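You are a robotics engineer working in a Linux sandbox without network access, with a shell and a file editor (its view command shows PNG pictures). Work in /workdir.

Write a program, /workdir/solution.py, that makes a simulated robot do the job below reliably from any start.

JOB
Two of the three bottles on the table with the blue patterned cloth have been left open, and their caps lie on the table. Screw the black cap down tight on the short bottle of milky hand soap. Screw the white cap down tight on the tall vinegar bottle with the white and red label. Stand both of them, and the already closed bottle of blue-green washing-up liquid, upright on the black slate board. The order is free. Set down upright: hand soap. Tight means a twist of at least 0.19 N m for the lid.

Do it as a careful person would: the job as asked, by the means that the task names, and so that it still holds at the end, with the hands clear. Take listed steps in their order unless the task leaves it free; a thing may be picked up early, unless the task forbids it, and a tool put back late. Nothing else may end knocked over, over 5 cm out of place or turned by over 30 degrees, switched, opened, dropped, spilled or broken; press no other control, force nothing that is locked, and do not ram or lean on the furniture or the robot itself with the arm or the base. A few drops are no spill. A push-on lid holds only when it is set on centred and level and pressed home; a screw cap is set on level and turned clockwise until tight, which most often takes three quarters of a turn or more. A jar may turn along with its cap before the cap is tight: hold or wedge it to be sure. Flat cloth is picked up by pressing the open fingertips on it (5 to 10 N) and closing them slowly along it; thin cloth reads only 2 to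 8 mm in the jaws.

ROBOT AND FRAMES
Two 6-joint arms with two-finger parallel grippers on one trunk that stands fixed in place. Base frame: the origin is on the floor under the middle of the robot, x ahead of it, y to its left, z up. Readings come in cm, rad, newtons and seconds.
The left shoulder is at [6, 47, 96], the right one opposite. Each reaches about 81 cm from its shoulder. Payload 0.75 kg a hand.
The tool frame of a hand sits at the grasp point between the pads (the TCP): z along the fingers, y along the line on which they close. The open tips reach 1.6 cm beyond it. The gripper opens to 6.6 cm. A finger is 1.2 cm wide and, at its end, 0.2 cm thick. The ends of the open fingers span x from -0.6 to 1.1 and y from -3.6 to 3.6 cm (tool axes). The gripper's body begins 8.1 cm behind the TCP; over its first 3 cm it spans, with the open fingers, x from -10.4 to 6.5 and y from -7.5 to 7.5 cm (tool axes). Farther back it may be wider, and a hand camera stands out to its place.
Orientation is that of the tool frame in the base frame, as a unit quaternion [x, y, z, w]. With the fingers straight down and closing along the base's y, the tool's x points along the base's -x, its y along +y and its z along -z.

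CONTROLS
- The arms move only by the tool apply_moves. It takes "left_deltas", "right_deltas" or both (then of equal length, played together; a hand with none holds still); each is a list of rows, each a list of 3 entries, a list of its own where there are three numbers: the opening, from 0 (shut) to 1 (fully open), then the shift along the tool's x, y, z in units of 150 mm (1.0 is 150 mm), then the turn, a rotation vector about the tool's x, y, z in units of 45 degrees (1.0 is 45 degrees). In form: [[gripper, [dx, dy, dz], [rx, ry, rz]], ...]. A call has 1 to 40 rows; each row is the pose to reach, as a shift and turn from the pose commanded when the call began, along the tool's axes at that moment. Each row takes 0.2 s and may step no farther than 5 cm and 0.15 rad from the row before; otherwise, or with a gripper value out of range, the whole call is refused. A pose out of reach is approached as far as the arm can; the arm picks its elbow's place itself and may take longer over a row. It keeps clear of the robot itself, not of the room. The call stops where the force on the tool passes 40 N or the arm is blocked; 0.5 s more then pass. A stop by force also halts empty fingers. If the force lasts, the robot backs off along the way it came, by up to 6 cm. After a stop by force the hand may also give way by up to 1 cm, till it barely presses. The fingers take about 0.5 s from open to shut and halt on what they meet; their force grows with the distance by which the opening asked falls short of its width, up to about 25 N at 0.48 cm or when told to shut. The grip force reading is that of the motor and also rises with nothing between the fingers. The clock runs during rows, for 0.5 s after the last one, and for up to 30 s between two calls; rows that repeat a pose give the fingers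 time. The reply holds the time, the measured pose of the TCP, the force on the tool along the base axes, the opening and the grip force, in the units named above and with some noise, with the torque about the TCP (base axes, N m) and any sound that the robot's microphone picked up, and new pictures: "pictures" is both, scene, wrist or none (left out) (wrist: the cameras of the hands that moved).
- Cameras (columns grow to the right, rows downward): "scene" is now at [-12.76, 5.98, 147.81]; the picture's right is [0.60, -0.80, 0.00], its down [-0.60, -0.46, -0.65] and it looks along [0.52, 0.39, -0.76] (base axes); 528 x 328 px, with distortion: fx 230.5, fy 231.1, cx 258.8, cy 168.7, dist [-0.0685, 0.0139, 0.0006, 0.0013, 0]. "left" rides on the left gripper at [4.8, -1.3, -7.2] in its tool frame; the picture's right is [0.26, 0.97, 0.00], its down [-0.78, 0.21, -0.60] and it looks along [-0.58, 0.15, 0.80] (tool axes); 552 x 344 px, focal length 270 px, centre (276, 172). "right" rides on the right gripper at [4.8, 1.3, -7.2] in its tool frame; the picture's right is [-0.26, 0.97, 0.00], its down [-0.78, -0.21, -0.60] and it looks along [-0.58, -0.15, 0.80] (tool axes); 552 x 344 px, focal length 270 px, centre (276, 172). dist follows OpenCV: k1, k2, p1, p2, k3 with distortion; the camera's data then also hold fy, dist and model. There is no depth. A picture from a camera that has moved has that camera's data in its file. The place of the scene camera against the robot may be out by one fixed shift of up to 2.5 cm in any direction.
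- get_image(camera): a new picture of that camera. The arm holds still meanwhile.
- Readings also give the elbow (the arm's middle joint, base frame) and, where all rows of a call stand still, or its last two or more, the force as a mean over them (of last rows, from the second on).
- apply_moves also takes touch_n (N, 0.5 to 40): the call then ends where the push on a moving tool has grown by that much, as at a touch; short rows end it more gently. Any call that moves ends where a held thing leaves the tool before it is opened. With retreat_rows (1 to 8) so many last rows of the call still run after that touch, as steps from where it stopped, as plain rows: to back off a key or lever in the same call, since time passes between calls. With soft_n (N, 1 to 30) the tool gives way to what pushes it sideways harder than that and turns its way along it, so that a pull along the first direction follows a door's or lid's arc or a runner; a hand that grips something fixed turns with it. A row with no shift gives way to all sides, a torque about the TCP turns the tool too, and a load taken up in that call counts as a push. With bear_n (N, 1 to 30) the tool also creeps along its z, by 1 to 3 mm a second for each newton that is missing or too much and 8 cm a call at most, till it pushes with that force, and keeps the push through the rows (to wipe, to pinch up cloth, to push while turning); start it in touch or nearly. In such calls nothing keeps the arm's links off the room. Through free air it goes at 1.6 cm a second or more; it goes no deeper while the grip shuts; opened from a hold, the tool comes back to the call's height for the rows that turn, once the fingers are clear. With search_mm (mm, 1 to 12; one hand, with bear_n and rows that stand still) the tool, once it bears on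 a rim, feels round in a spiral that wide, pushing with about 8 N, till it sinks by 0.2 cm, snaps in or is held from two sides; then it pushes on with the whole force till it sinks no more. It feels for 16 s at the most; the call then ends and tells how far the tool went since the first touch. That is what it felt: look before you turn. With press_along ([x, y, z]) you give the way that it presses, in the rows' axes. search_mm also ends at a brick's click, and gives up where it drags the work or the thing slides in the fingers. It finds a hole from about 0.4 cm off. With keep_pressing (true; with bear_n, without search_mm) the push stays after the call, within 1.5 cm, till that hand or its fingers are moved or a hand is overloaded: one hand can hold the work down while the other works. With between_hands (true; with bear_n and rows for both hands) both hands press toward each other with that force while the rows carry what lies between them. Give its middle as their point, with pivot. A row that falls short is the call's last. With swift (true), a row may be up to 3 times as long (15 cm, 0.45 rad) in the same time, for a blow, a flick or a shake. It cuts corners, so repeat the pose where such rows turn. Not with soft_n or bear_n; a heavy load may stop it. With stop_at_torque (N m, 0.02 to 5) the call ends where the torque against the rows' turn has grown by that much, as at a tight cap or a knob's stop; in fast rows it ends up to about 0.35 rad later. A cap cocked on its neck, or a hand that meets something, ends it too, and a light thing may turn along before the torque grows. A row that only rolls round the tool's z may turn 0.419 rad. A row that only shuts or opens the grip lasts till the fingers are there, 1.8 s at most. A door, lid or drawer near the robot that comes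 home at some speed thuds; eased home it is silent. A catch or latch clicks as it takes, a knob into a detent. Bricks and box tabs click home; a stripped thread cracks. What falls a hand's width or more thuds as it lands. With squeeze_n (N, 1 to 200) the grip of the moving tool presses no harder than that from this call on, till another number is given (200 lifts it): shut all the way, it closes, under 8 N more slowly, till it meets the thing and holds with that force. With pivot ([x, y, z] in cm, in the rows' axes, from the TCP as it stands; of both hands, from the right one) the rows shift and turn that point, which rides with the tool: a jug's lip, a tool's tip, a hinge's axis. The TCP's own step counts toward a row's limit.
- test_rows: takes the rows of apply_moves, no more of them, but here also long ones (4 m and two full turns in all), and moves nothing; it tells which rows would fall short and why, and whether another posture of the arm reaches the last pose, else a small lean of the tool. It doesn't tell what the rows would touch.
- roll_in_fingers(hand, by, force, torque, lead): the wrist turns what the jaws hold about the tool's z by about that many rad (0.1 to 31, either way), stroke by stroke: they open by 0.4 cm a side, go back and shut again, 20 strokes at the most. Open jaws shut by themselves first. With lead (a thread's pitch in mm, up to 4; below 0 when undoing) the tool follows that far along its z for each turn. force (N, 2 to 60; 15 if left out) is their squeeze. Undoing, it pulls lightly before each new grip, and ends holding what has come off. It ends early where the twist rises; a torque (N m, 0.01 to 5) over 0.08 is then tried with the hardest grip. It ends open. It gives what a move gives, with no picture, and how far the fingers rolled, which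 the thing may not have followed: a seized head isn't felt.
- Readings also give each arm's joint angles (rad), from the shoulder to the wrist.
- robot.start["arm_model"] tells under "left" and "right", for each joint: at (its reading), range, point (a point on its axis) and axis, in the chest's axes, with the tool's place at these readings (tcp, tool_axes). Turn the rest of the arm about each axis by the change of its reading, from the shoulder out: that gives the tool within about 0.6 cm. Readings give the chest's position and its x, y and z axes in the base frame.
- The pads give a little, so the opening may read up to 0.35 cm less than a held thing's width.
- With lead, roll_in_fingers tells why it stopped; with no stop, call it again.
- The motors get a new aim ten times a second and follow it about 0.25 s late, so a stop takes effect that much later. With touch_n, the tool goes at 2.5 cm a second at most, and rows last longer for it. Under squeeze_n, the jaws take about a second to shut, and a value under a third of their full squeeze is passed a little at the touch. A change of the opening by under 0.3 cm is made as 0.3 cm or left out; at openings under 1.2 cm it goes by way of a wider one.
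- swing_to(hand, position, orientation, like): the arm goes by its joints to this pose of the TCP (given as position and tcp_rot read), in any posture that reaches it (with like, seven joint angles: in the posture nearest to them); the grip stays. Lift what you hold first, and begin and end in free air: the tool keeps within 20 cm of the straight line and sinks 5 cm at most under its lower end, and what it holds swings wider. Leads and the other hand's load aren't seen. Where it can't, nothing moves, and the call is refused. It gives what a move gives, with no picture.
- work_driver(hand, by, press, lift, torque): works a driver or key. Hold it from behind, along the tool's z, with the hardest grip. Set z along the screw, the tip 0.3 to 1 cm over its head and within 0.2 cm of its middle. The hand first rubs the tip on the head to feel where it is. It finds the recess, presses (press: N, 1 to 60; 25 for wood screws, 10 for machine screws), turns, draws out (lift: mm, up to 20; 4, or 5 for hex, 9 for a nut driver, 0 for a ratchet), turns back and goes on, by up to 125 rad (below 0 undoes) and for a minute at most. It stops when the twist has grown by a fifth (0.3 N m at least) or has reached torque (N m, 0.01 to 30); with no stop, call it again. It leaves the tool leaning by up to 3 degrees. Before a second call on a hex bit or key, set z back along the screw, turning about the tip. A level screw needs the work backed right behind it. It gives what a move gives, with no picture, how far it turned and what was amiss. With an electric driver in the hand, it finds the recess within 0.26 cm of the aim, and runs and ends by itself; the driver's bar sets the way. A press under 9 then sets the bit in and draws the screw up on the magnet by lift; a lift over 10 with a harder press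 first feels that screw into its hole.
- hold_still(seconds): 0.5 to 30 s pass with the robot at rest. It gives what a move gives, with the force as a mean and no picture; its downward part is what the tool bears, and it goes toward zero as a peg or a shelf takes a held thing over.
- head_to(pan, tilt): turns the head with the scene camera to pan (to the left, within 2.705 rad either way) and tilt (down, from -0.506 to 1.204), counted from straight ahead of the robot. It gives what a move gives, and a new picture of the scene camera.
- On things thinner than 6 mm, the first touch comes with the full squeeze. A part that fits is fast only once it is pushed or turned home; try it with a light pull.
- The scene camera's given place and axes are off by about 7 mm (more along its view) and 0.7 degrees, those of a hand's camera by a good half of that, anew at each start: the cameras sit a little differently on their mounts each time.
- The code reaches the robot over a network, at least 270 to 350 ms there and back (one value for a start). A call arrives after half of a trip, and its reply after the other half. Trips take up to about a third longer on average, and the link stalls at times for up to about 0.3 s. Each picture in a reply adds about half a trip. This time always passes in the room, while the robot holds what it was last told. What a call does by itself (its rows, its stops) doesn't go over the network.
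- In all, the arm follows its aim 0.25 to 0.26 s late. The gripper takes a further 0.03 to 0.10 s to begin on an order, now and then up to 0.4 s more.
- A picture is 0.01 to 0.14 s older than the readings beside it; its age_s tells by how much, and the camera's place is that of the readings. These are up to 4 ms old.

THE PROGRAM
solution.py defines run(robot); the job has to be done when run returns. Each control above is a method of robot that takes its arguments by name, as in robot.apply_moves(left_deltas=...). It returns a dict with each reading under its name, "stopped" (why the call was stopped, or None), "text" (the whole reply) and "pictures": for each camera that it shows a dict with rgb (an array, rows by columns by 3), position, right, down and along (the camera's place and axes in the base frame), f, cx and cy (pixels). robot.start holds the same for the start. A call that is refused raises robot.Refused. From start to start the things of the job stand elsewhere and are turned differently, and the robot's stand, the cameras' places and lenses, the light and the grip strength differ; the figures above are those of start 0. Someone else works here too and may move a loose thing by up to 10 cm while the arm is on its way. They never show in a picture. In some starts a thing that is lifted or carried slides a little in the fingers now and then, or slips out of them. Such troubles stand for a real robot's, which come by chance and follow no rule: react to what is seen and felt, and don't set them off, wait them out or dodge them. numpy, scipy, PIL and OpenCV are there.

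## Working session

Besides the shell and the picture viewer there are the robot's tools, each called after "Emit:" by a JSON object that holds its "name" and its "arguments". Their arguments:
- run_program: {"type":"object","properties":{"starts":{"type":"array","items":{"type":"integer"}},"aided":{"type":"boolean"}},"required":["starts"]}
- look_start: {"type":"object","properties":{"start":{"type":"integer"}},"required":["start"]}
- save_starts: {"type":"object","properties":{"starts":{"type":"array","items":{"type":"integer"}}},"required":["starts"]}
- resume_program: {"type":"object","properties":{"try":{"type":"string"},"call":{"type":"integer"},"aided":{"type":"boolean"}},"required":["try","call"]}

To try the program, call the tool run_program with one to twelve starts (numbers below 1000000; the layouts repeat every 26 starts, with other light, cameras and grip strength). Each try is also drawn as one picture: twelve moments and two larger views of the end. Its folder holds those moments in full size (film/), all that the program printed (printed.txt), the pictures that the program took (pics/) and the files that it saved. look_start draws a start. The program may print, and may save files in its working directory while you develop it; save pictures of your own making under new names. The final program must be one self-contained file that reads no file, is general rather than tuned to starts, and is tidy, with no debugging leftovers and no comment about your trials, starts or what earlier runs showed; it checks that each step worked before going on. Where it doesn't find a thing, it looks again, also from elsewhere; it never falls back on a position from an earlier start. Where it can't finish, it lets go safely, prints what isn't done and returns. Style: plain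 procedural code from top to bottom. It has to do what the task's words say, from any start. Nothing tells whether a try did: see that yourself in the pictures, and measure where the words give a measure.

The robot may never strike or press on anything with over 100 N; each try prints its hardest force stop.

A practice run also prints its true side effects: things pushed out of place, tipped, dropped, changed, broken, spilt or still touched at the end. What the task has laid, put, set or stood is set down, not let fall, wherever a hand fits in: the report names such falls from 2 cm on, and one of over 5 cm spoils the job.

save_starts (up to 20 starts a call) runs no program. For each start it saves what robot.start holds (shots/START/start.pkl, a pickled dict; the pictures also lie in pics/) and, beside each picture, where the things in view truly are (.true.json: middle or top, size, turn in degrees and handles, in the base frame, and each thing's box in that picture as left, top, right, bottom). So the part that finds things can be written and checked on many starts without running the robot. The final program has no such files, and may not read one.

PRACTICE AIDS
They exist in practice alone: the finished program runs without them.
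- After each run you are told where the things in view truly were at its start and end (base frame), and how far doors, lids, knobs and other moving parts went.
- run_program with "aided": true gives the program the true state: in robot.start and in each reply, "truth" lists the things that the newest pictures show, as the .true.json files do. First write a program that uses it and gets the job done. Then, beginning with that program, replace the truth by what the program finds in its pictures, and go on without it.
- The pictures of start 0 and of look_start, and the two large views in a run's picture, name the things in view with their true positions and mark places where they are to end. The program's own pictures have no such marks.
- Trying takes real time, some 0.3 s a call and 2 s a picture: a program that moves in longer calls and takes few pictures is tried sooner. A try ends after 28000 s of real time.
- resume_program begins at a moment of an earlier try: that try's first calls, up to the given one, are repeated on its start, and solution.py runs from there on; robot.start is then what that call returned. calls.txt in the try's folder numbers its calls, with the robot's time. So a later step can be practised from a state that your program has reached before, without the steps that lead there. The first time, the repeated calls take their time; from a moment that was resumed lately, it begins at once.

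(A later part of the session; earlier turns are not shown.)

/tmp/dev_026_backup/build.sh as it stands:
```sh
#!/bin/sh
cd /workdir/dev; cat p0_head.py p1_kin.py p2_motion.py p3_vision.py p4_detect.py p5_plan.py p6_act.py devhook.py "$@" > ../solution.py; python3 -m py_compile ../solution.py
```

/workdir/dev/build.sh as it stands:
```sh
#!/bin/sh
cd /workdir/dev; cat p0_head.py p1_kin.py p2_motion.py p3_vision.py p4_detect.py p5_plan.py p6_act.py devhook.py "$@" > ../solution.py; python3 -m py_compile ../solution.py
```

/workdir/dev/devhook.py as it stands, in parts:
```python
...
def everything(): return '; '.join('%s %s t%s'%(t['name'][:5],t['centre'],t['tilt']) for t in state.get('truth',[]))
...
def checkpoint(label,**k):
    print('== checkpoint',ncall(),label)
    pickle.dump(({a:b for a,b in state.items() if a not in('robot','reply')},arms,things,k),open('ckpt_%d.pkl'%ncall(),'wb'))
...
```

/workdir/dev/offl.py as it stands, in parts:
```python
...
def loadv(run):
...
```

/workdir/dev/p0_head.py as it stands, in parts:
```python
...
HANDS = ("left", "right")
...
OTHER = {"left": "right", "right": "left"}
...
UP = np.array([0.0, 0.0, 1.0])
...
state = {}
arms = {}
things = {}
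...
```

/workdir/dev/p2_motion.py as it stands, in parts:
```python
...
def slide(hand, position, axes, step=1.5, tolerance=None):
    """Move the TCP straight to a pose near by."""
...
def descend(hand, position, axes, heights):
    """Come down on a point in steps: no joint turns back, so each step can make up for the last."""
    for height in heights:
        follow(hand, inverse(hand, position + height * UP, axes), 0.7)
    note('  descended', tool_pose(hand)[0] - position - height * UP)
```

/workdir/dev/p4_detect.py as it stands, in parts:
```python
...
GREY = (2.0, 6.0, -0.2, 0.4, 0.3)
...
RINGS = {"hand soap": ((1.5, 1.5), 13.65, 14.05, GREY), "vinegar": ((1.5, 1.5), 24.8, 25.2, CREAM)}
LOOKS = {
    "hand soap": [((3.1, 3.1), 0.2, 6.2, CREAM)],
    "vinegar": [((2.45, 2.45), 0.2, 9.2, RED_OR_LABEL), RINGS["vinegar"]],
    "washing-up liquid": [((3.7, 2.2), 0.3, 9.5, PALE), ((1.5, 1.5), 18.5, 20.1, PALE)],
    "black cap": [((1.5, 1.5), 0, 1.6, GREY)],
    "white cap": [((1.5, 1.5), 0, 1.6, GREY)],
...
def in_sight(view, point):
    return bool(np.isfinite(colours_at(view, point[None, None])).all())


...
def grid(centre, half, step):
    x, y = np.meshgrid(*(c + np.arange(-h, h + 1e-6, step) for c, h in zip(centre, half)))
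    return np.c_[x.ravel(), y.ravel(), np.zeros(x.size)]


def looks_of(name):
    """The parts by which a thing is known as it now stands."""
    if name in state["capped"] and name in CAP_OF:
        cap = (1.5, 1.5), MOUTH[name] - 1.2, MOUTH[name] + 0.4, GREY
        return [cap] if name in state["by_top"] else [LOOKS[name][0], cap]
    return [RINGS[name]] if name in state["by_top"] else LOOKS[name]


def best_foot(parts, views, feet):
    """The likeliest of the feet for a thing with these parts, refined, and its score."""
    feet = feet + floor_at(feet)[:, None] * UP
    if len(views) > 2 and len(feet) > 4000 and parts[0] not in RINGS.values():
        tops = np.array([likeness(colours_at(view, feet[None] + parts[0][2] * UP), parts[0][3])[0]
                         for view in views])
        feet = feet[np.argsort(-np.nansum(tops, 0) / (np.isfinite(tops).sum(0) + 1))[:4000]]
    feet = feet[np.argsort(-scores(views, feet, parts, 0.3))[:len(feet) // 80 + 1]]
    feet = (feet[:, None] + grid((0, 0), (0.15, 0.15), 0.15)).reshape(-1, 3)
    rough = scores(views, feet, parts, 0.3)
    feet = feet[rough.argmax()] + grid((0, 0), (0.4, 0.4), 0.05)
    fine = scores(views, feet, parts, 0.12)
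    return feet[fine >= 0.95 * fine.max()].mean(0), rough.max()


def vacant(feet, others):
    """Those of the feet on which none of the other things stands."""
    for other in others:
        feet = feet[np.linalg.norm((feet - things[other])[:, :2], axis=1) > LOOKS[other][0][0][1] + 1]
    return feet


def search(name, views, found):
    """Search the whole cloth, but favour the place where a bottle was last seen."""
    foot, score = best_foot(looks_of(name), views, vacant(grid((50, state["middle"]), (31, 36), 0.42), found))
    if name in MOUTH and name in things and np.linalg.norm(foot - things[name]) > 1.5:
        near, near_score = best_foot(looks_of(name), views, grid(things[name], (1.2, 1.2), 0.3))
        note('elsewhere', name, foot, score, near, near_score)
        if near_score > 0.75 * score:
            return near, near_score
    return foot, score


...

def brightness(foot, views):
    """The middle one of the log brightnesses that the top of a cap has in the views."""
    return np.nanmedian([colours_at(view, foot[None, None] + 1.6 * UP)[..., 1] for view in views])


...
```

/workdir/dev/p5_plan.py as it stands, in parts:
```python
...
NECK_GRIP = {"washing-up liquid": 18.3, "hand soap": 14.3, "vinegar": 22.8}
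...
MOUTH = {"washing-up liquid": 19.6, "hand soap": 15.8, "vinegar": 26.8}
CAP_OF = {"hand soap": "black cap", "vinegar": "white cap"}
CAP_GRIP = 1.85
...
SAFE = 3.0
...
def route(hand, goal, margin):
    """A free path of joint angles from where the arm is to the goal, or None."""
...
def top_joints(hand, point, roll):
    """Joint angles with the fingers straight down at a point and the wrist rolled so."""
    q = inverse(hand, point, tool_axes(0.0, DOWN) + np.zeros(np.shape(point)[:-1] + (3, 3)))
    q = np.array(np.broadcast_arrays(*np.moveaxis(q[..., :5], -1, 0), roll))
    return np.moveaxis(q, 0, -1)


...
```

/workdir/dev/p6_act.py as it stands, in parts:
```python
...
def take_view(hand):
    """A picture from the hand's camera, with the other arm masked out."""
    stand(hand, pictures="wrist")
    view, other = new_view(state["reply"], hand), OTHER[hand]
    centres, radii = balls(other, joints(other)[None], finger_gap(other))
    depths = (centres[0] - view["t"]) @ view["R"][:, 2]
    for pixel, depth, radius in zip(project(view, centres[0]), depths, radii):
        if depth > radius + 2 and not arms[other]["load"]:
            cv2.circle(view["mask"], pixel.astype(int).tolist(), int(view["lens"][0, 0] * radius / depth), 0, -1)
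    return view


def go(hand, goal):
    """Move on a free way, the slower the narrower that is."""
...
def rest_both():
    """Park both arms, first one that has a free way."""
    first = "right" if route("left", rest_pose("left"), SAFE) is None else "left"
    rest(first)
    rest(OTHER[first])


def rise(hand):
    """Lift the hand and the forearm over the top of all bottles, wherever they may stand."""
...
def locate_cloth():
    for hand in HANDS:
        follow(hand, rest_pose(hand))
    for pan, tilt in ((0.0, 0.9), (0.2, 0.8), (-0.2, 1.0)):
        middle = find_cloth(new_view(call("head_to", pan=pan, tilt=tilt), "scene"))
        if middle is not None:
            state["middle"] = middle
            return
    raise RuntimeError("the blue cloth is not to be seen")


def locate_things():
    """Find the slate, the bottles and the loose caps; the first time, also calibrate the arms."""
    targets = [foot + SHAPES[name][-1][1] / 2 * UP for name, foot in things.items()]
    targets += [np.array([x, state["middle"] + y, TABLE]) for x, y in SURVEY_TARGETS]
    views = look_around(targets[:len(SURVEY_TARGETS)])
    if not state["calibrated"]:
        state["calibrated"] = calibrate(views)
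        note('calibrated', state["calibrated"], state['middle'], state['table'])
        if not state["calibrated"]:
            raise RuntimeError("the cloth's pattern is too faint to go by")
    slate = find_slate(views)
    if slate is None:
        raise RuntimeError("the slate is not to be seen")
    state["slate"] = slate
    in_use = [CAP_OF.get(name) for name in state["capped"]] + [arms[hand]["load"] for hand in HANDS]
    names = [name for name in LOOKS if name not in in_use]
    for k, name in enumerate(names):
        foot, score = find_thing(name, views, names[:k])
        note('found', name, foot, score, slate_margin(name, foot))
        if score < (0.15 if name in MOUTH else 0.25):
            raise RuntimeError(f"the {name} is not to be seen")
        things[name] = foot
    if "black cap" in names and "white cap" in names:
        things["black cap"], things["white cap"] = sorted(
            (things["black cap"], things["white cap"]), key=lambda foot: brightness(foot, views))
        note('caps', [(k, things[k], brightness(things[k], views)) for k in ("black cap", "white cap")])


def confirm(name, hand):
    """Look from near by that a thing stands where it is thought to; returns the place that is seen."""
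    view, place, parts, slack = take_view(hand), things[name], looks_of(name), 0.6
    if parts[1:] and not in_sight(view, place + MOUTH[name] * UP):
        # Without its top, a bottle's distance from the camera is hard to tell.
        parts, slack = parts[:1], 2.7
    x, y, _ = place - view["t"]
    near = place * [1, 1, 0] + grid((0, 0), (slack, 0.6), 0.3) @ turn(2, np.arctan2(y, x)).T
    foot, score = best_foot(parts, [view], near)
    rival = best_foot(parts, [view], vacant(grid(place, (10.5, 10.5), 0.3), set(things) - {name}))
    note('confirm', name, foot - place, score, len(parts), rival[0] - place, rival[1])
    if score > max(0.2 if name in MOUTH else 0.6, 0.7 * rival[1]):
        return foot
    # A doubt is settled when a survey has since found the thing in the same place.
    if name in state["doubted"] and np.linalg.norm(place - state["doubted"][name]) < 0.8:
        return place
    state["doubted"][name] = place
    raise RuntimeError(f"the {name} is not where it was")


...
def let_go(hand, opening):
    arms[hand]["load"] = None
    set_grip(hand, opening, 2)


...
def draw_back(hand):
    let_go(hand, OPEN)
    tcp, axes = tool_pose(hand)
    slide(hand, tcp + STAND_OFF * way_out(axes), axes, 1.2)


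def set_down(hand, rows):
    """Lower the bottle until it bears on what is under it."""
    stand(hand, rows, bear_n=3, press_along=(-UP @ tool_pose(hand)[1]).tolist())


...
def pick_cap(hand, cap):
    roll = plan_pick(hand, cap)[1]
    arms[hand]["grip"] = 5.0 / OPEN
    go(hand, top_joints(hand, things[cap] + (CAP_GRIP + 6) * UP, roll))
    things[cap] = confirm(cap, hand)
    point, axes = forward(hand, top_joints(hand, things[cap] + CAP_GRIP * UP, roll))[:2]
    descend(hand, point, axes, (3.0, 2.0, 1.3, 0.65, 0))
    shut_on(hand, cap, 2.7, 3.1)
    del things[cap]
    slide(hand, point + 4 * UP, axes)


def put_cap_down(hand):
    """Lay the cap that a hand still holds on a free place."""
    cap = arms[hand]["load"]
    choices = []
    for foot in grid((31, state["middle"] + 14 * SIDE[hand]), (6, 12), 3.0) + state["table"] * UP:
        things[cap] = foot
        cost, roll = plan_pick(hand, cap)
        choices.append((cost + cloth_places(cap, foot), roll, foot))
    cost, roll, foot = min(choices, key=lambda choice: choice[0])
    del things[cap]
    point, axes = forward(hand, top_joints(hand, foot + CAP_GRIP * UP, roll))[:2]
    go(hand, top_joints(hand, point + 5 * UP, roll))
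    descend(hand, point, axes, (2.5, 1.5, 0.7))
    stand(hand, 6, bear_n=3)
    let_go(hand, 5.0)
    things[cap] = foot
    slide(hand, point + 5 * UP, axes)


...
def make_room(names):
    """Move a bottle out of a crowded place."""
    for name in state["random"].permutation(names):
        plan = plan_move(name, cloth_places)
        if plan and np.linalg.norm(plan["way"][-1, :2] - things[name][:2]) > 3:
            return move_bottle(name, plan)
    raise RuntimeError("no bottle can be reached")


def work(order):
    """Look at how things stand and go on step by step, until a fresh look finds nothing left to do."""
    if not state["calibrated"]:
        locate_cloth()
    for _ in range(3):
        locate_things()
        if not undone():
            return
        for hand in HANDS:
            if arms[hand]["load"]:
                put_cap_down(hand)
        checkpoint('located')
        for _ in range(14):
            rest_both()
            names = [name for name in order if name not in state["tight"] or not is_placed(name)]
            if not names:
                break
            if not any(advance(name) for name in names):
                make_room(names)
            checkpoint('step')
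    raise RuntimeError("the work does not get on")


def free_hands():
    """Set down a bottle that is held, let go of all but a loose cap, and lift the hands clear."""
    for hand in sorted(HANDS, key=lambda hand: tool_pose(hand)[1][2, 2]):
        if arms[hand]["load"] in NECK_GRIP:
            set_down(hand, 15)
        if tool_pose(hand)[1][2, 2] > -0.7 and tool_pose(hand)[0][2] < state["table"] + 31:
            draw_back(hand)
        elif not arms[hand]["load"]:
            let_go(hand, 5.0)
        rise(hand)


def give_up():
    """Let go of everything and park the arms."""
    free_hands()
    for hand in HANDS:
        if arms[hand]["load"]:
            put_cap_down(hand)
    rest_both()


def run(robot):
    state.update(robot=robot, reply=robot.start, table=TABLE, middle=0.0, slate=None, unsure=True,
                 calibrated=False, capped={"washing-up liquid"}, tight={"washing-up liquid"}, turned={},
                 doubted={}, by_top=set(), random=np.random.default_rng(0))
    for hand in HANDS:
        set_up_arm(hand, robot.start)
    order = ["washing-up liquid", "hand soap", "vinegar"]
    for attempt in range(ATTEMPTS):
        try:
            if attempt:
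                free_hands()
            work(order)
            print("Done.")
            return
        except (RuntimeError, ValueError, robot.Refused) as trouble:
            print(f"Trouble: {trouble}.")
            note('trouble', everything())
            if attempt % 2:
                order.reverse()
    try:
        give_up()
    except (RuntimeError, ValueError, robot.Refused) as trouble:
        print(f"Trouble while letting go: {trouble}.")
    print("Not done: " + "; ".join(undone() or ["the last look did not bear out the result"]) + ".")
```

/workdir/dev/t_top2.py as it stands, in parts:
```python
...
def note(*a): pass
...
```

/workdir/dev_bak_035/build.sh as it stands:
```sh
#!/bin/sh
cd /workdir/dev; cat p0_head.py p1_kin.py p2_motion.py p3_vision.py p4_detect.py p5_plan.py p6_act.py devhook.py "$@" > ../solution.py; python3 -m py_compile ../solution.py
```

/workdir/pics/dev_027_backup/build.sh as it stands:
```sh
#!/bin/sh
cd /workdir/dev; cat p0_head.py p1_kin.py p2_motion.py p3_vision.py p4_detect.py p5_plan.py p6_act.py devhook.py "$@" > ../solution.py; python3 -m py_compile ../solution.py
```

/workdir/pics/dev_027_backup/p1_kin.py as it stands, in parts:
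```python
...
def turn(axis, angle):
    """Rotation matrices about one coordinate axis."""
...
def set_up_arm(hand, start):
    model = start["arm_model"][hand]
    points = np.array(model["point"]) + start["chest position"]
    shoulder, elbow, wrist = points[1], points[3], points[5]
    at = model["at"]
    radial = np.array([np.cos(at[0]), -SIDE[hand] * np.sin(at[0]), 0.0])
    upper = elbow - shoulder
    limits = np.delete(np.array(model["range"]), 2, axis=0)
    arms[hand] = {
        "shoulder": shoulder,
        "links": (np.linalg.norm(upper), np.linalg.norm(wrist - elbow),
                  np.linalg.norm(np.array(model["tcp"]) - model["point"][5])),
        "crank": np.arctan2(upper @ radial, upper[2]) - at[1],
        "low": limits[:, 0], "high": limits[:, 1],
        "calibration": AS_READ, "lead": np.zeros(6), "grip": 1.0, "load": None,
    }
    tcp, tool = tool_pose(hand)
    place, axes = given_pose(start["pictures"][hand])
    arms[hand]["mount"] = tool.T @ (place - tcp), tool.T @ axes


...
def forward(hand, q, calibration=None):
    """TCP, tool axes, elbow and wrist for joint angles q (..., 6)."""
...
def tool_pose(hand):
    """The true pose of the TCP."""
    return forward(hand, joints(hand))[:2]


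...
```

View /workdir/pics/t.png

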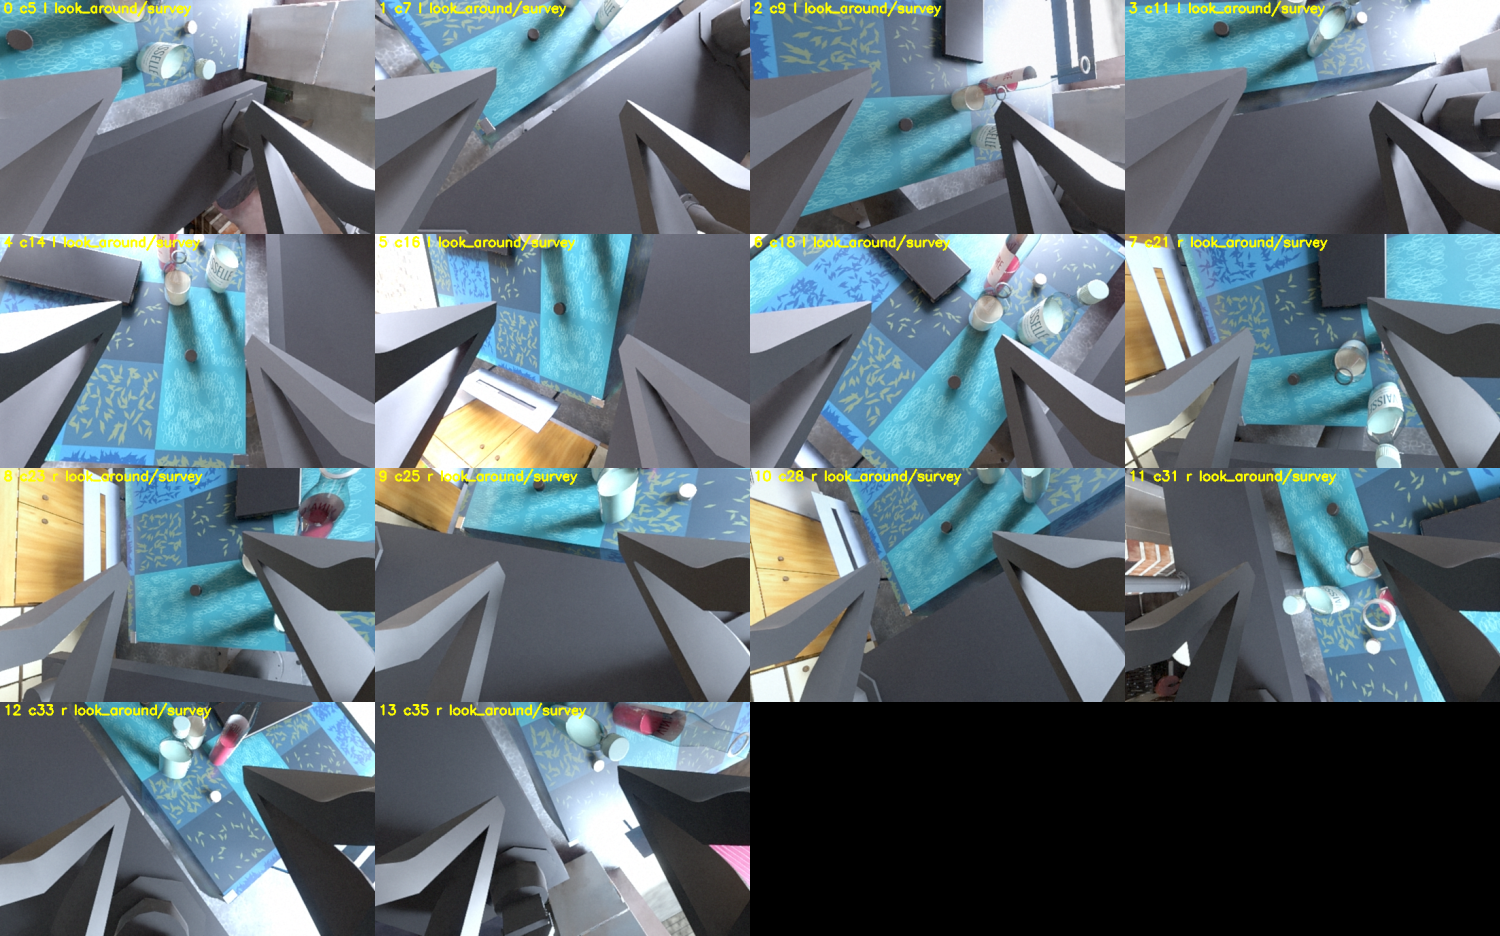

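```bash
cd /workdir/dev; python3 - <<'EOF'
def sub(f,a,b,n=1):
    s=open(f).read(); assert s.count(a)==n,(f,a,s.count(a)); open(f,'w').write(s.replace(a,b))
def between(f,a,b,new):
    s=open(f).read(); i=s.index(a); j=s.index(b,i); open(f,'w').write(s[:i]+new+s[j:])
between('p4_detect.py','def looks_of(','def best_foot(','''def top_of(name):
    """The cap on a bottle or, while it is open, the ring round its neck."""
    if name in state["capped"]:
        return (1.5, 1.5), MOUTH[name] - 1.2, MOUTH[name] + 0.4, GREY
    return RINGS[name]


def looks_of(name):
    """The parts by which a thing is known as it now stands."""
    return [LOOKS[name][0], top_of(name)] if name in CAP_OF and name in state["capped"] else LOOKS[name]


''')
between('p4_detect.py','def search(','def brightness(','''def search(name, parts, views, found):
    """Search the whole cloth, but favour the place where a bottle was last seen."""
    foot, score = best_foot(parts, views, vacant(grid((50, state["middle"]), (31, 36), 0.42), found))
    if name in MOUTH and name in things and np.linalg.norm(foot - things[name]) > 1.5:
        near, near_score = best_foot(parts, views, grid(things[name], (1.2, 1.2), 0.3))
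        note('elsewhere', name, foot, score, near, near_score)
        if near_score > 0.75 * score:
            return near, near_score
    return foot, score


def find_thing(name, views, found):
    """A thing's foot and score; an open bottle whose contents hardly show is also sought by its ring."""
    finds = [search(name, looks_of(name), views, found)]
    if finds[0][1] < 0.25 and name in CAP_OF and name not in state["capped"]:
        finds.append(search(name, [RINGS[name]], views, found))
        note('ring', name, finds)
    return max(finds, key=lambda find: find[1])


def seen_near(view, name, parts):
    """The foot that a close view shows for a thing at its known place; None if it is not there."""
    place, slack = things[name], 0.6
    if parts[1:] and not in_sight(view, place + MOUTH[name] * UP):
        # Without its top, a bottle's distance from the camera is hard to tell.
        parts, slack = parts[:1], 2.7
    x, y, _ = place - view["t"]
    near = place * [1, 1, 0] + grid((0, 0), (slack, 0.6), 0.3) @ turn(2, np.arctan2(y, x)).T
    foot, score = best_foot(parts, [view], near)
    rival = best_foot(parts, [view], vacant(grid(place, (10.5, 10.5), 0.3), set(things) - {name}))
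    note('confirm', name, foot - place, score, len(parts), rival[0] - place, rival[1])
    return foot if score > max(0.2 if name in MOUTH else 0.6, 0.7 * rival[1]) else None


''')
between('p6_act.py','def confirm(','    # A doubt is settled','''def confirm(name, hand):
    """Look from near by that a thing stands where it is thought to; returns the place that is seen."""
    view, place = take_view(hand), things[name]
    foot = seen_near(view, name, looks_of(name))
    if foot is None and name in CAP_OF:
        foot = seen_near(view, name, [top_of(name)])
    if foot is not None:
        return foot
''')
sub('p6_act.py','by_top=set(), ','')
sub('p6_act.py','''    del things[cap]
    slide(hand, point + 4 * UP, axes)
''','''    arms[hand]["source"] = things.pop(cap), roll
    slide(hand, point + 4 * UP, axes)
''')
between('p6_act.py','def put_cap_down(','    descend(hand, point, axes, (2.5','''def put_cap_back(hand):
    """Lay the cap that a hand still holds where it was taken from."""
    cap, (foot, roll) = arms[hand]["load"], arms[hand]["source"]
    point, axes = forward(hand, top_joints(hand, foot + CAP_GRIP * UP, roll))[:2]
    above = top_joints(hand, point + 5 * UP, roll)
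    if route(hand, above, SAFE) is None:
        rest_both()
    go(hand, above)
''')
sub('p6_act.py','''        for hand in HANDS:
            if arms[hand]["load"]:
                put_cap_down(hand)
        checkpoint('located')''','''        checkpoint('located')''')
sub('p6_act.py','''    in_use = [CAP_OF.get(name) for name in state["capped"]] + [arms[hand]["load"] for hand in HANDS]
    names = [name for name in LOOKS if name not in in_use]
''','''    names = [name for name in LOOKS if name not in map(CAP_OF.get, state["capped"])]
''')
between('p6_act.py','def free_hands(','def run(robot)','''def free_hands():
    """Set down what is held, let go of it and lift the hands clear."""
    for hand in sorted(HANDS, key=lambda hand: tool_pose(hand)[1][2, 2]):
        if arms[hand]["load"] in NECK_GRIP:
            set_down(hand, 15)
        if tool_pose(hand)[1][2, 2] > -0.7 and tool_pose(hand)[0][2] < state["table"] + 31:
            draw_back(hand)
        elif not arms[hand]["load"]:
            let_go(hand, 5.0)
        rise(hand)
    for hand in HANDS:
        if arms[hand]["load"]:
            put_cap_back(hand)
            rise(hand)


''')
sub('p6_act.py','''        give_up()
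''','''        free_hands()
        rest_both()
''')
sub('p6_act.py','"no bottle can be reached"','"what is left to do is out of reach"')
sub('p6_act.py','if depth > radius + 2 and not arms[other]["load"]:','if depth > radius + 2 and not arms[other]["load"]:')
sub('p1_kin.py','"load": None,','"load": None, "source": None,')
EOF
python3 final.py; cat t_moved.py; sed -n '/^def take_view/,/^def go/p' p6_act.py
```

```text
unused top {'run'}
undefined set()
1495 lines; longest 113
import glob,re,json,os,numpy as np,sys
np.set_printoptions(precision=1,suppress=True,linewidth=200)
for r in sorted(glob.glob('runs/0[23][278]_*')):
    if os.path.basename(r)[:3] not in('027','028','032'): continue
    s=int(r.split('start')[1]); s0=s if os.path.exists(f'shots/{s}') else s-26
    T=json.load(open(f'shots/{s0}/pics/000_scene.true.json'))['things']
    P=np.array([t['centre'][:2] for t in T])
    txt=open(r+'/printed.txt').read().split('== checkpoint')[0]
    out=[]
    for m in re.finditer(r'\] (found [a-z\- ]+|slate) \[([^\]]+)\]',txt):
        p=np.array(m.group(2).split(),float)[:2]; out.append(np.linalg.norm(P-p,axis=1).min())
    print(r,s0,np.array(out))
def take_view(hand):
    """A picture from the hand's camera, with the other arm masked out."""
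    stand(hand, pictures="wrist")
    view, other = new_view(state["reply"], hand), OTHER[hand]
    centres, radii = balls(other, joints(other)[None], finger_gap(other))
    depths = (centres[0] - view["t"]) @ view["R"][:, 2]
    for pixel, depth, radius in zip(project(view, centres[0]), depths, radii):
        if depth > radius + 2 and not arms[other]["load"]:
            cv2.circle(view["mask"], pixel.astype(int).tolist(), int(view["lens"][0, 0] * radius / depth), 0, -1)
    return view


def go(hand, goal):
```

```bash
cd /workdir/dev; cat > t_conf3.py <<'EOF'
exec(open("/workdir/dev/offl.py").read())
import re,collections
N=[]
def note(*a): N.append(a)
runs=sorted(os.path.basename(p) for g in sys.argv[1].split(',') for p in glob.glob('/workdir/runs/'+g))
rng=np.random.default_rng(int(sys.argv[2])); R=[]
for run in runs[int(sys.argv[2])::2]:
    V=loadv(run); txt=open(f'/workdir/runs/{run}/printed.txt').read()
    for v in V:
        if not v['by'].endswith('/confirm'): continue
        name=re.search(r'\[%d \d+s\] confirm ([a-z -]+?) \['%v['call'],txt).group(1)
        if name not in CAP_OF: continue
        state.update(capped=v['capped'],slate=v['slate'],doubted={})
        for moved in (0,1):
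            things.clear(); things.update(v['things'])
            a=rng.uniform(0,6.3); d=rng.uniform(3,10)*moved; things[name]=things[name]+[d*np.cos(a),d*np.sin(a),0]
            ok=seen_near(v,name,looks_of(name)) is not None; s0=N[-1]
            ok2=seen_near(v,name,[top_of(name)]) is not None; s1=N[-1]
            R.append((moved,name,name in v['capped'],ok,ok2,s1[3],s1[6]))
            if not moved and not ok: print('rejected',run,v['call'],name,ok2,s0[3],s0[6],s1[3],s1[6])
for k in sorted({r[:3] for r in R}):
    X=np.array([r[3:] for r in R if r[:3]==k],float)
    print(k,len(X),'normal %.2f top %.2f either %.2f'%(X[:,0].mean(),X[:,1].mean(),X[:,:2].max(1).mean()),'accepted top scores',np.sort(X[X[:,1]>0,2])[:8])
EOF
(timeout 550 python3 t_conf3.py '034*,036*,038*' 0 > /tmp/c0.txt 2>&1 &); timeout 550 python3 t_conf3.py '034*,036*,038*' 1 > /tmp/c1.txt 2>&1; sleep 20; cat /tmp/c0.txt /tmp/c1.txt
```

```text
rejected 036_start62 120 hand soap True 0.0017224562126460714 0.016039660532211706 0.720144147752886 0.720144147752886
rejected 036_start62 122 hand soap True 0.0025494913687039984 0.01570698165777779 0.8050056394485537 0.8050056394485537
(0, 'hand soap', False) 30 normal 0.93 top 0.63 either 1.00 accepted top scores [0.35 0.52 0.6  0.66 0.7  0.72 0.73 0.79]
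(0, 'hand soap', True) 21 normal 1.00 top 0.57 either 1.00 accepted top scores [0.8  0.81 0.81 0.84 0.86 0.86 0.91 0.96]
(0, 'vinegar', False) 32 normal 1.00 top 0.56 either 1.00 accepted top scores [0.7  0.72 0.78 0.81 0.83 0.85 0.85 0.87]
(0, 'vinegar', True) 21 normal 1.00 top 0.48 either 1.00 accepted top scores [0.71 0.71 0.74 0.8  0.82 0.88 0.93 0.93]
(1, 'hand soap', False) 30 normal 0.00 top 0.00 either 0.00 accepted top scores []
(1, 'hand soap', True) 21 normal 0.00 top 0.05 either 0.05 accepted top scores [0.82]
(1, 'vinegar', False) 32 normal 0.03 top 0.00 either 0.03 accepted top scores []
(1, 'vinegar', True) 21 normal 0.14 top 0.14 either 0.29 accepted top scores [0.61 0.83 0.92]
(0, 'hand soap', False) 33 normal 1.00 top 0.82 either 1.00 accepted top scores [0.2  0.34 0.4  0.44 0.49 0.6  0.63 0.7 ]
(0, 'hand soap', True) 18 normal 1.00 top 0.72 either 1.00 accepted top scores [0.78 0.8  0.81 0.84 0.85 0.87 0.87 0.9 ]
(0, 'vinegar', False) 30 normal 1.00 top 0.60 either 1.00 accepted top scores [0.67 0.77 0.81 0.85 0.86 0.9  0.92 0.93]
(0, 'vinegar', True) 18 normal 1.00 top 0.56 either 1.00 accepted top scores [0.83 0.89 0.89 0.92 0.93 0.93 0.96 0.98]
(1, 'hand soap', False) 33 normal 0.00 top 0.00 either 0.00 accepted top scores []
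(1, 'hand soap', True) 18 normal 0.00 top 0.00 either 0.00 accepted top scores []
(1, 'vinegar', False) 30 normal 0.03 top 0.00 either 0.03 accepted top scores []
(1, 'vinegar', True) 18 normal 0.00 top 0.00 either 0.00 accepted top scores []
```

```bash
cd /workdir/dev
cat > x_false.py <<'EOF'
_confirm=confirm; LEFT={'hand soap':1,'vinegar':1}
def confirm(name,hand):
    r=_confirm(name,hand)
    if arms[OTHER[hand]]['load'] in ('black cap','white cap') and LEFT.get(name):
        LEFT[name]-=1; raise RuntimeError('FORCED alarm')
    return r
_back=put_cap_back
def put_cap_back(hand):
    cap=arms[hand]['load']; _back(hand); take_view(hand); note('put back',things[cap],everything())
EOF
./build.sh x_false.py
```

```text
(no output)
```

Emit:
{"name": "run_program", "arguments": {"starts": [197313,10,20,5], "aided": true}}

```text
start 197313: the program ran to its end; ended at 1006 s after 357 calls; force stops 0; side effects: none; picture: runs/039_start197313/film.png
truly, at the start (base frame, cm): washing-up liquid bottle middle [31.6, -19.3, 84.8], turned 130.0 degrees; slate board middle [68.8, -17.8, 75.8], turned 173.0 degrees; hand soap bottle middle [41.8, -14.3, 82.8], turned 171.0 degrees; vinegar cleaner bottle middle [45.0, -23.0, 88.3], turned 98.0 degrees; lid middle [31.6, -19.3, 94.2], turned 130.0 degrees; lid middle [37.0, -32.0, 75.7], turned 0.0 degrees
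truly, at the end (base frame, cm): washing-up liquid bottle middle [72.4, -18.0, 86.6], turned 110.0 degrees; slate board middle [68.8, -17.8, 75.8], turned 173.0 degrees; hand soap bottle middle [64.7, -14.5, 84.6], turned -150.0 degrees; vinegar cleaner bottle middle [54.6, -15.5, 90.1], turned 97.0 degrees; lid middle [54.6, -15.5, 103.0], turned -86.0 degrees
yaw 97.0
== checkpoint 283 held
[285 816s] held cap [ 0.15 -0.04  0.04  0.  ] 
[285 816s] top vinegar [ 0.27 -0.18  0.11  0.  ] 0.48  true [31.5, -13.8, 88.3] tilt 0 yaw 97.0
[289 822s]   descended [0.01 0.04 0.15] 
[290 826s] set vinegar [ 0.31 -0.03  0.67] lid [31.7, -13.9, 101.7] t8 y-174.0  true [31.6, -13.8, 88.3] tilt 1 yaw 98.0
[293 830s] top vinegar [ 0.03 -0.05  0.33  0.  ] 0.46  true [31.5, -13.9, 88.3] tilt 0 yaw 97.0
[293 830s] cap on neck vinegar lid [31.6, -14.0, 101.6] t0 y-175.0  true [31.5, -13.9, 88.3] tilt 0 yaw 97.0
[297 835s]   descended [0.02 0.06 0.01] 
[298 837s] regripped vinegar 2.80  true [31.5, -13.9, 88.3] tilt 1 yaw 97.0
   [299] stopped: stopped in row 34 (right hand): the torque grew by the amount asked; the commanded pose is now the measured one
[302 849s] tighten [0.31 0.32 0.61] 2.80 
[302 849s] turned vinegar 4.82 0.46 [-0.39  0.16 27.2 ] lid [31.4, -14.1, 101.3] t1 y-86.0  true [31.5, -14.0, 88.3] tilt 1 yaw 97.0
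The white cap is tight: the twist reads 0.46 N m after 0.77 turns.
== checkpoint 306 step
[308 864s] move vinegar right 0.30 [ 32.56 -14.07  -0.35] [ 56.56 -15.57  -0.35] 8.07  true [31.5, -13.9, 88.3] tilt 0 yaw 97.0
[310 874s] confirm vinegar [-0.19  0.22  0.  ] 0.44 2 [-0.23  0.22  0.  ] 0.45  true [31.5, -13.9, 88.3] tilt 0 yaw 97.0
[312 878s] confirm vinegar [-0.2   0.27  0.  ] 0.41 2 [ 2.74 -0.27  0.  ] 0.51  true [31.5, -13.9, 88.3] tilt 0 yaw 97.0
[314 882s] gripped vinegar 2.07 [ 0.07  0.02 22.82]  true [31.5, -13.9, 88.3] tilt 0 yaw 97.0
[317 887s] carry vinegar 2.21 [-0.09 -0.03  0.27]  true [41.4, -14.0, 90.2] tilt 2 yaw 96.0
[318 890s] carry vinegar 2.18 [-0.04  0.16 -0.16]  true [51.9, -14.2, 91.1] tilt 2 yaw 96.0
[319 892s] carry vinegar 2.18 [ 0.13  0.03 -0.15]  true [55.1, -15.5, 91.1] tilt 2 yaw 97.0
[321 894s]   descended [0.01 0.02 0.33] 
[322 897s] down vinegar [0.02 0.01 1.11] 2.13  true [55.0, -15.5, 90.2] tilt 2 yaw 97.0
[325 902s] confirm vinegar [-0.8   0.23 -0.  ] 0.65 2 [-1.39  0.06 -0.  ] 0.70  true [54.6, -15.5, 90.1] tilt 0 yaw 97.0
== checkpoint 325 step
[357 1006s] slate [ 70.  -17.5] -6.00 0.52 
[357 1006s]    before [0.42] 
[357 1006s] found hand soap [ 65.48 -14.43  76.84] 0.54 1.51  true [64.7, -14.5, 84.6] tilt 0 yaw -150.0
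[357 1006s] found vinegar [ 55.5  -15.46  76.84] 0.56 1.46  true [54.6, -15.5, 90.1] tilt 0 yaw 97.0
[357 1006s] found washing-up liquid [ 73.41 -18.23  76.84] 0.29 1.54  true [72.4, -18.0, 86.6] tilt 0 yaw 110.0
Done.
real 2208 [(269, 1849), (88, 214)]

start 10: the program ran to its end; ended at 999 s after 356 calls; force stops 0; side effects: none; picture: runs/039_start10/film.png
truly, at the start (base frame, cm): washing-up liquid bottle middle [32.0, 11.3, 84.8], turned -26.0 degrees; slate board middle [64.7, 9.2, 75.8], turned 179.0 degrees; hand soap bottle middle [42.0, 24.0, 82.8], turned 0.0 degrees; vinegar cleaner bottle middle [36.2, 2.7, 88.3], turned 67.0 degrees; lid middle [32.0, 11.3, 94.2], turned -26.0 degrees; lid middle [32.0, 27.0, 75.7], turned 0.0 degrees
truly, at the end (base frame, cm): washing-up liquid bottle middle [69.8, 12.0, 86.6], turned 5.0 degrees; slate board middle [64.7, 9.2, 75.8], turned 179.0 degrees; hand soap bottle middle [61.8, 9.1, 84.6], turned 28.0 degrees; vinegar cleaner bottle middle [53.6, 10.8, 90.1], turned 77.0 degrees
7  0.13 14.09]  true [23.1, -8.3, 88.3] tilt 1 yaw 67.0
== checkpoint 282 held
[284 812s] held cap [ 0.04 -0.01  0.11  0.01] 
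[284 812s] top vinegar [ 0.28 -0.25  0.05  0.  ] 0.66  true [23.1, -8.4, 88.3] tilt 1 yaw 67.0
[288 818s]   descended [-0.03 -0.01 -0.03] 
[289 821s] set vinegar [0.25 0.02 0.7 ] lid [23.2, -8.5, 101.7] t9 y-109.0  true [23.1, -8.4, 88.3] tilt 1 yaw 67.0
[292 826s] top vinegar [0.16 0.02 0.27 0.  ] 0.53  true [23.1, -8.4, 88.3] tilt 1 yaw 67.0
[292 826s] cap on neck vinegar lid [23.2, -8.5, 101.6] t1 y-115.0  true [23.1, -8.4, 88.3] tilt 1 yaw 67.0
[296 832s]   descended [-0.05 -0.03 -0.05] 
[297 834s] regripped vinegar 2.81  true [23.1, -8.4, 88.3] tilt 1 yaw 67.0
   [298] stopped: stopped in row 34 (right hand): the torque grew by the amount asked; the commanded pose is now the measured one
[301 846s] tighten [0.36 0.33 0.66] 2.81 
[301 846s] turned vinegar 4.83 0.49 [-0.27 -0.03 27.1 ] lid [23.0, -8.5, 101.3] t0 y-26.0  true [23.1, -8.5, 88.3] tilt 0 yaw 67.0
The white cap is tight: the twist reads 0.49 N m after 0.77 turns.
== checkpoint 305 step
[307 861s] move vinegar left 0.30 [23.68 -8.65 -1.75] [53.68 10.85 -1.57] 12.96  true [23.1, -8.4, 88.3] tilt 0 yaw 67.0
[309 870s] confirm vinegar [-0.19  0.05  0.  ] 0.83 2 [-0.17  0.05  0.  ] 0.83  true [23.1, -8.4, 88.3] tilt 0 yaw 67.0
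[311 873s] confirm vinegar [-0.07  0.26  0.  ] 0.91 2 [0.02 0.49 0.  ] 0.93  true [23.1, -8.4, 88.3] tilt 0 yaw 67.0
[313 877s] gripped vinegar 2.12 [ 0.1   0.   22.78]  true [23.3, -8.5, 88.3] tilt 1 yaw 67.0
[316 883s] carry vinegar 2.12 [-0.22 -0.1   0.8 ]  true [33.7, -7.3, 91.3] tilt 2 yaw 67.0
[317 886s] carry vinegar 2.12 [ 0.03  0.08 -0.07]  true [44.2, 3.5, 92.2] tilt 2 yaw 67.0
[318 889s] carry vinegar 2.12 [-0.17  0.05 -0.02]  true [53.0, 10.9, 92.3] tilt 2 yaw 77.0
[320 892s]   descended [ 0.15 -0.01  0.32] 
[321 894s] down vinegar [ 0.27 -0.13 -0.02] 2.12  true [53.6, 10.9, 90.1] tilt 1 yaw 77.0
[324 899s] confirm vinegar [ 0.08 -0.25  0.  ] 0.90 2 [ 0.08 -0.25  0.  ] 0.90  true [53.6, 10.8, 90.1] tilt 0 yaw 77.0
== checkpoint 324 step
[356 999s] slate [65.5  9.5] -1.50 0.53 
[356 999s]    before [0.53] 
[356 999s] found hand soap [62.09  8.86 76.85] 0.46 2.66  true [61.8, 9.1, 84.6] tilt 0 yaw 28.0
[356 999s] found vinegar [53.93 10.31 76.85] 0.58 2.93  true [53.6, 10.8, 90.1] tilt 0 yaw 77.0
[356 999s] found washing-up liquid [70.12 11.63 76.85] 0.28 0.57  true [69.8, 12.0, 86.6] tilt 0 yaw 5.0
Done.
real 2809 [(269, 2407), (87, 265)]

start 20: the program ran to its end; ended at 1013 s after 358 calls; force stops 0; side effects: none; picture: runs/039_start20/film.png
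truly, at the start (base frame, cm): washing-up liquid bottle middle [33.8, -19.2, 84.8], turned 162.0 degrees; slate board middle [67.4, -10.6, 75.8], turned 2.0 degrees; hand soap bottle middle [42.0, 4.0, 82.8], turned 0.0 degrees; vinegar cleaner bottle middle [42.0, -24.0, 88.3], turned 0.0 degrees; lid middle [33.8, -19.2, 94.2], turned 162.0 degrees; lid middle [32.0, -27.0, 75.7], turned 0.0 degrees
truly, at the end (base frame, cm): washing-up liquid bottle middle [70.1, -9.8, 86.6], turned 151.0 degrees; slate board middle [67.4, -10.6, 75.8], turned 2.0 degrees; hand soap bottle middle [61.7, -12.5, 84.6], turned -41.0 degrees; vinegar cleaner bottle middle [55.7, -7.0, 90.1], turned 2.0 degrees
0, -13.4, 88.3] tilt 1 yaw 2.0
== checkpoint 282 held
[284 813s] held cap [ 0.36 -0.03 -0.06 -0.03] 
[284 813s] top vinegar [ 0.29 -0.32 -0.01  0.  ] 0.59  true [33.0, -13.4, 88.3] tilt 1 yaw 2.0
[288 819s]   descended [-0.08 -0.01  0.2 ] 
[289 823s] set vinegar [0.51 0.06 0.84] lid [33.5, -13.4, 101.6] t8 y174.0  true [33.2, -13.4, 88.3] tilt 1 yaw 2.0
[292 827s] top vinegar [ 0.24  0.01  0.24 -0.  ] 0.55  true [33.1, -13.5, 88.3] tilt 1 yaw 2.0
[292 827s] cap on neck vinegar lid [33.3, -13.5, 101.6] t1 y173.0  true [33.1, -13.5, 88.3] tilt 1 yaw 2.0
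[296 833s]   descended [-0.01  0.04  0.1 ] 
[297 834s] regripped vinegar 2.85  true [33.1, -13.5, 88.3] tilt 1 yaw 2.0
   [298] stopped: stopped in row 34 (right hand): the torque grew by the amount asked; the commanded pose is now the measured one
[302 850s] tighten [0.33 0.32 0.48 0.61] 2.79 
[302 850s] turned vinegar 4.92 0.54 [-0.36  0.22 27.24] lid [33.2, -13.6, 101.3] t1 y-97.0  true [33.1, -13.5, 88.3] tilt 1 yaw 2.0
The white cap is tight: the twist reads 0.54 N m after 0.78 turns.
== checkpoint 306 step
[308 866s] move vinegar right 0.30 [ 33.   -13.22   0.  ] [55.5  -7.22  0.  ] 26.76  true [33.0, -13.3, 88.3] tilt 0 yaw 2.0
[310 877s] confirm vinegar [-0.46  0.22  0.  ] 0.80 2 [-0.5   0.26  0.  ] 0.79  true [33.0, -13.3, 88.3] tilt 0 yaw 2.0
[312 880s] confirm vinegar [-0.39  0.24  0.  ] 0.82 2 [-0.17  0.15  0.  ] 0.80  true [33.0, -13.3, 88.3] tilt 0 yaw 2.0
[314 884s] gripped vinegar 2.05 [ 0.08 -0.08 22.65]  true [33.0, -13.5, 88.3] tilt 1 yaw 2.0
[317 890s] carry vinegar 2.05 [-0.2   0.03 -0.06]  true [43.3, -13.2, 91.5] tilt 2 yaw 2.0
[318 893s] carry vinegar 2.05 [ 0.08  0.17 -0.18]  true [54.0, -7.2, 92.3] tilt 1 yaw 2.0
[319 894s] carry vinegar 2.05 [ 0.01  0.13 -0.06]  true [55.5, -7.2, 92.4] tilt 1 yaw 1.0
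[321 897s]   descended [ 0.1  -0.01  0.14] 
[322 899s] down vinegar [ 0.17  0.   -0.17] 2.05  true [55.6, -7.3, 90.1] tilt 1 yaw 2.0
[325 904s] confirm vinegar [-0.3   0.47  0.  ] 0.61 2 [-0.3   0.48  0.  ] 0.61  true [55.7, -7.0, 90.1] tilt 0 yaw 2.0
== checkpoint 325 step
[358 1013s] slate [ 67. -10.] 3.00 0.49 
[358 1013s]    before [0.49] 
[358 1013s] found hand soap [ 61.23 -12.22  76.83] 0.45 1.08  true [61.7, -12.5, 84.6] tilt 0 yaw -41.0
[358 1013s] found vinegar [55.27 -6.82 76.83] 0.47 0.82  true [55.7, -7.0, 90.1] tilt 0 yaw 2.0
[358 1013s] found washing-up liquid [69.85 -9.42 76.83] 0.30 2.12  true [70.1, -9.8, 86.6] tilt 0 yaw 151.0
Done.
real 2233 [(270, 1889), (88, 209)]

start 5: the program ran to its end; ended at 1017 s after 343 calls; force stops 0; side effects: none; picture: runs/039_start5/film.png
truly, at the start (base frame, cm): washing-up liquid bottle middle [30.9, -5.0, 84.8], turned 122.0 degrees; slate board middle [62.3, -5.2, 75.8], turned -179.0 degrees; hand soap bottle middle [42.0, 14.0, 82.8], turned 0.0 degrees; vinegar cleaner bottle middle [40.3, -6.9, 88.3], turned -78.0 degrees; lid middle [30.9, -5.0, 94.2], turned 122.0 degrees; lid middle [32.0, 17.0, 75.7], turned 0.0 degrees; lid middle [32.0, -17.0, 75.7], turned 0.0 degrees
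truly, at the end (base frame, cm): washing-up liquid bottle middle [66.9, -5.0, 86.6], turned 102.0 degrees; slate board middle [62.3, -5.2, 75.8], turned -179.0 degrees; hand soap bottle middle [58.5, -2.6, 84.6], turned 9.0 degrees; vinegar cleaner bottle middle [51.0, -6.3, 90.1], turned -83.0 degrees
25.2, -9.3, 88.3] tilt 0 yaw -77.0
== checkpoint 269 held
[271 823s] held cap [ 0.04 -0.01  0.15 -0.  ] 
[271 823s] top vinegar [ 0.01 -0.22  0.01 -0.  ] 0.53  true [25.2, -9.4, 88.3] tilt 0 yaw -77.0
[275 829s]   descended [ 0.   -0.04 -0.04] 
[276 833s] set vinegar [ 0.34 -0.01  0.67] lid [25.3, -9.4, 101.7] t8 y-58.0  true [25.3, -9.3, 88.3] tilt 0 yaw -77.0
[279 837s] top vinegar [0.26 0.08 0.41 0.  ] 0.52  true [25.2, -9.4, 88.3] tilt 0 yaw -77.0
[279 837s] cap on neck vinegar lid [25.2, -9.4, 101.6] t0 y-58.0  true [25.2, -9.4, 88.3] tilt 0 yaw -77.0
[283 843s]   descended [-0.14 -0.05  0.14] 
[284 844s] regripped vinegar 2.79  true [25.2, -9.4, 88.3] tilt 0 yaw -77.0
   [285] stopped: stopped in row 34 (right hand): the torque grew by the amount asked; the commanded pose is now the measured one
[288 856s] tighten [0.29 0.47 0.66] 2.79 
[288 856s] turned vinegar 4.82 0.56 [-0.45  0.08 27.23] lid [25.1, -9.3, 101.3] t1 y26.0  true [25.2, -9.3, 88.3] tilt 0 yaw -82.0
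The white cap is tight: the twist reads 0.56 N m after 0.77 turns.
== checkpoint 292 step
[294 872s] move vinegar right 0.30 [25.07 -9.15  0.35] [50.57 -6.15  0.35] 11.75  true [25.3, -9.3, 88.3] tilt 0 yaw -82.0
[296 882s] confirm vinegar [ 0.06 -0.09 -0.  ] 0.64 2 [ 0.06 -0.11 -0.  ] 0.64  true [25.3, -9.3, 88.3] tilt 0 yaw -82.0
[298 886s] confirm vinegar [-0.09 -0.05 -0.  ] 0.80 2 [-0.12 -0.04 -0.  ] 0.79  true [25.3, -9.3, 88.3] tilt 0 yaw -82.0
[300 890s] gripped vinegar 2.09 [-0.05  0.04 22.77]  true [25.3, -9.4, 88.3] tilt 0 yaw -83.0
[303 895s] carry vinegar 2.09 [-0.19  0.15  0.14]  true [35.7, -9.2, 90.7] tilt 0 yaw -83.0
[304 898s] carry vinegar 2.09 [ 0.01  0.14 -0.35]  true [46.3, -8.9, 92.0] tilt 1 yaw -83.0
[305 900s] carry vinegar 2.09 [-0.04  0.02 -0.02]  true [50.9, -6.4, 92.3] tilt 0 yaw -83.0
[307 903s]   descended [0.08 0.01 0.24] 
[308 905s] down vinegar [ 0.06  0.04 -0.06] 2.07  true [51.0, -6.4, 90.1] tilt 0 yaw -83.0
[311 911s] confirm vinegar [-0.14  0.14  0.  ] 0.53 2 [-0.15  0.13  0.  ] 0.54  true [51.0, -6.3, 90.1] tilt 0 yaw -83.0
== checkpoint 311 step
[343 1017s] slate [62. -4.] 0.00 0.60 
[343 1017s]    before [0.6] 
[343 1017s] found hand soap [58.03 -2.31 76.86] 0.57 1.11  true [58.5, -2.6, 84.6] tilt 0 yaw 9.0
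[343 1017s] found vinegar [50.63 -6.21 76.86] 0.50 2.29  true [51.0, -6.3, 90.1] tilt 0 yaw -83.0
[343 1017s] found washing-up liquid [66.62 -4.68 76.86] 0.29 2.52  true [66.9, -5.0, 86.6] tilt 0 yaw 102.0
Done.
real 1744 [(258, 1450), (85, 174)]
```

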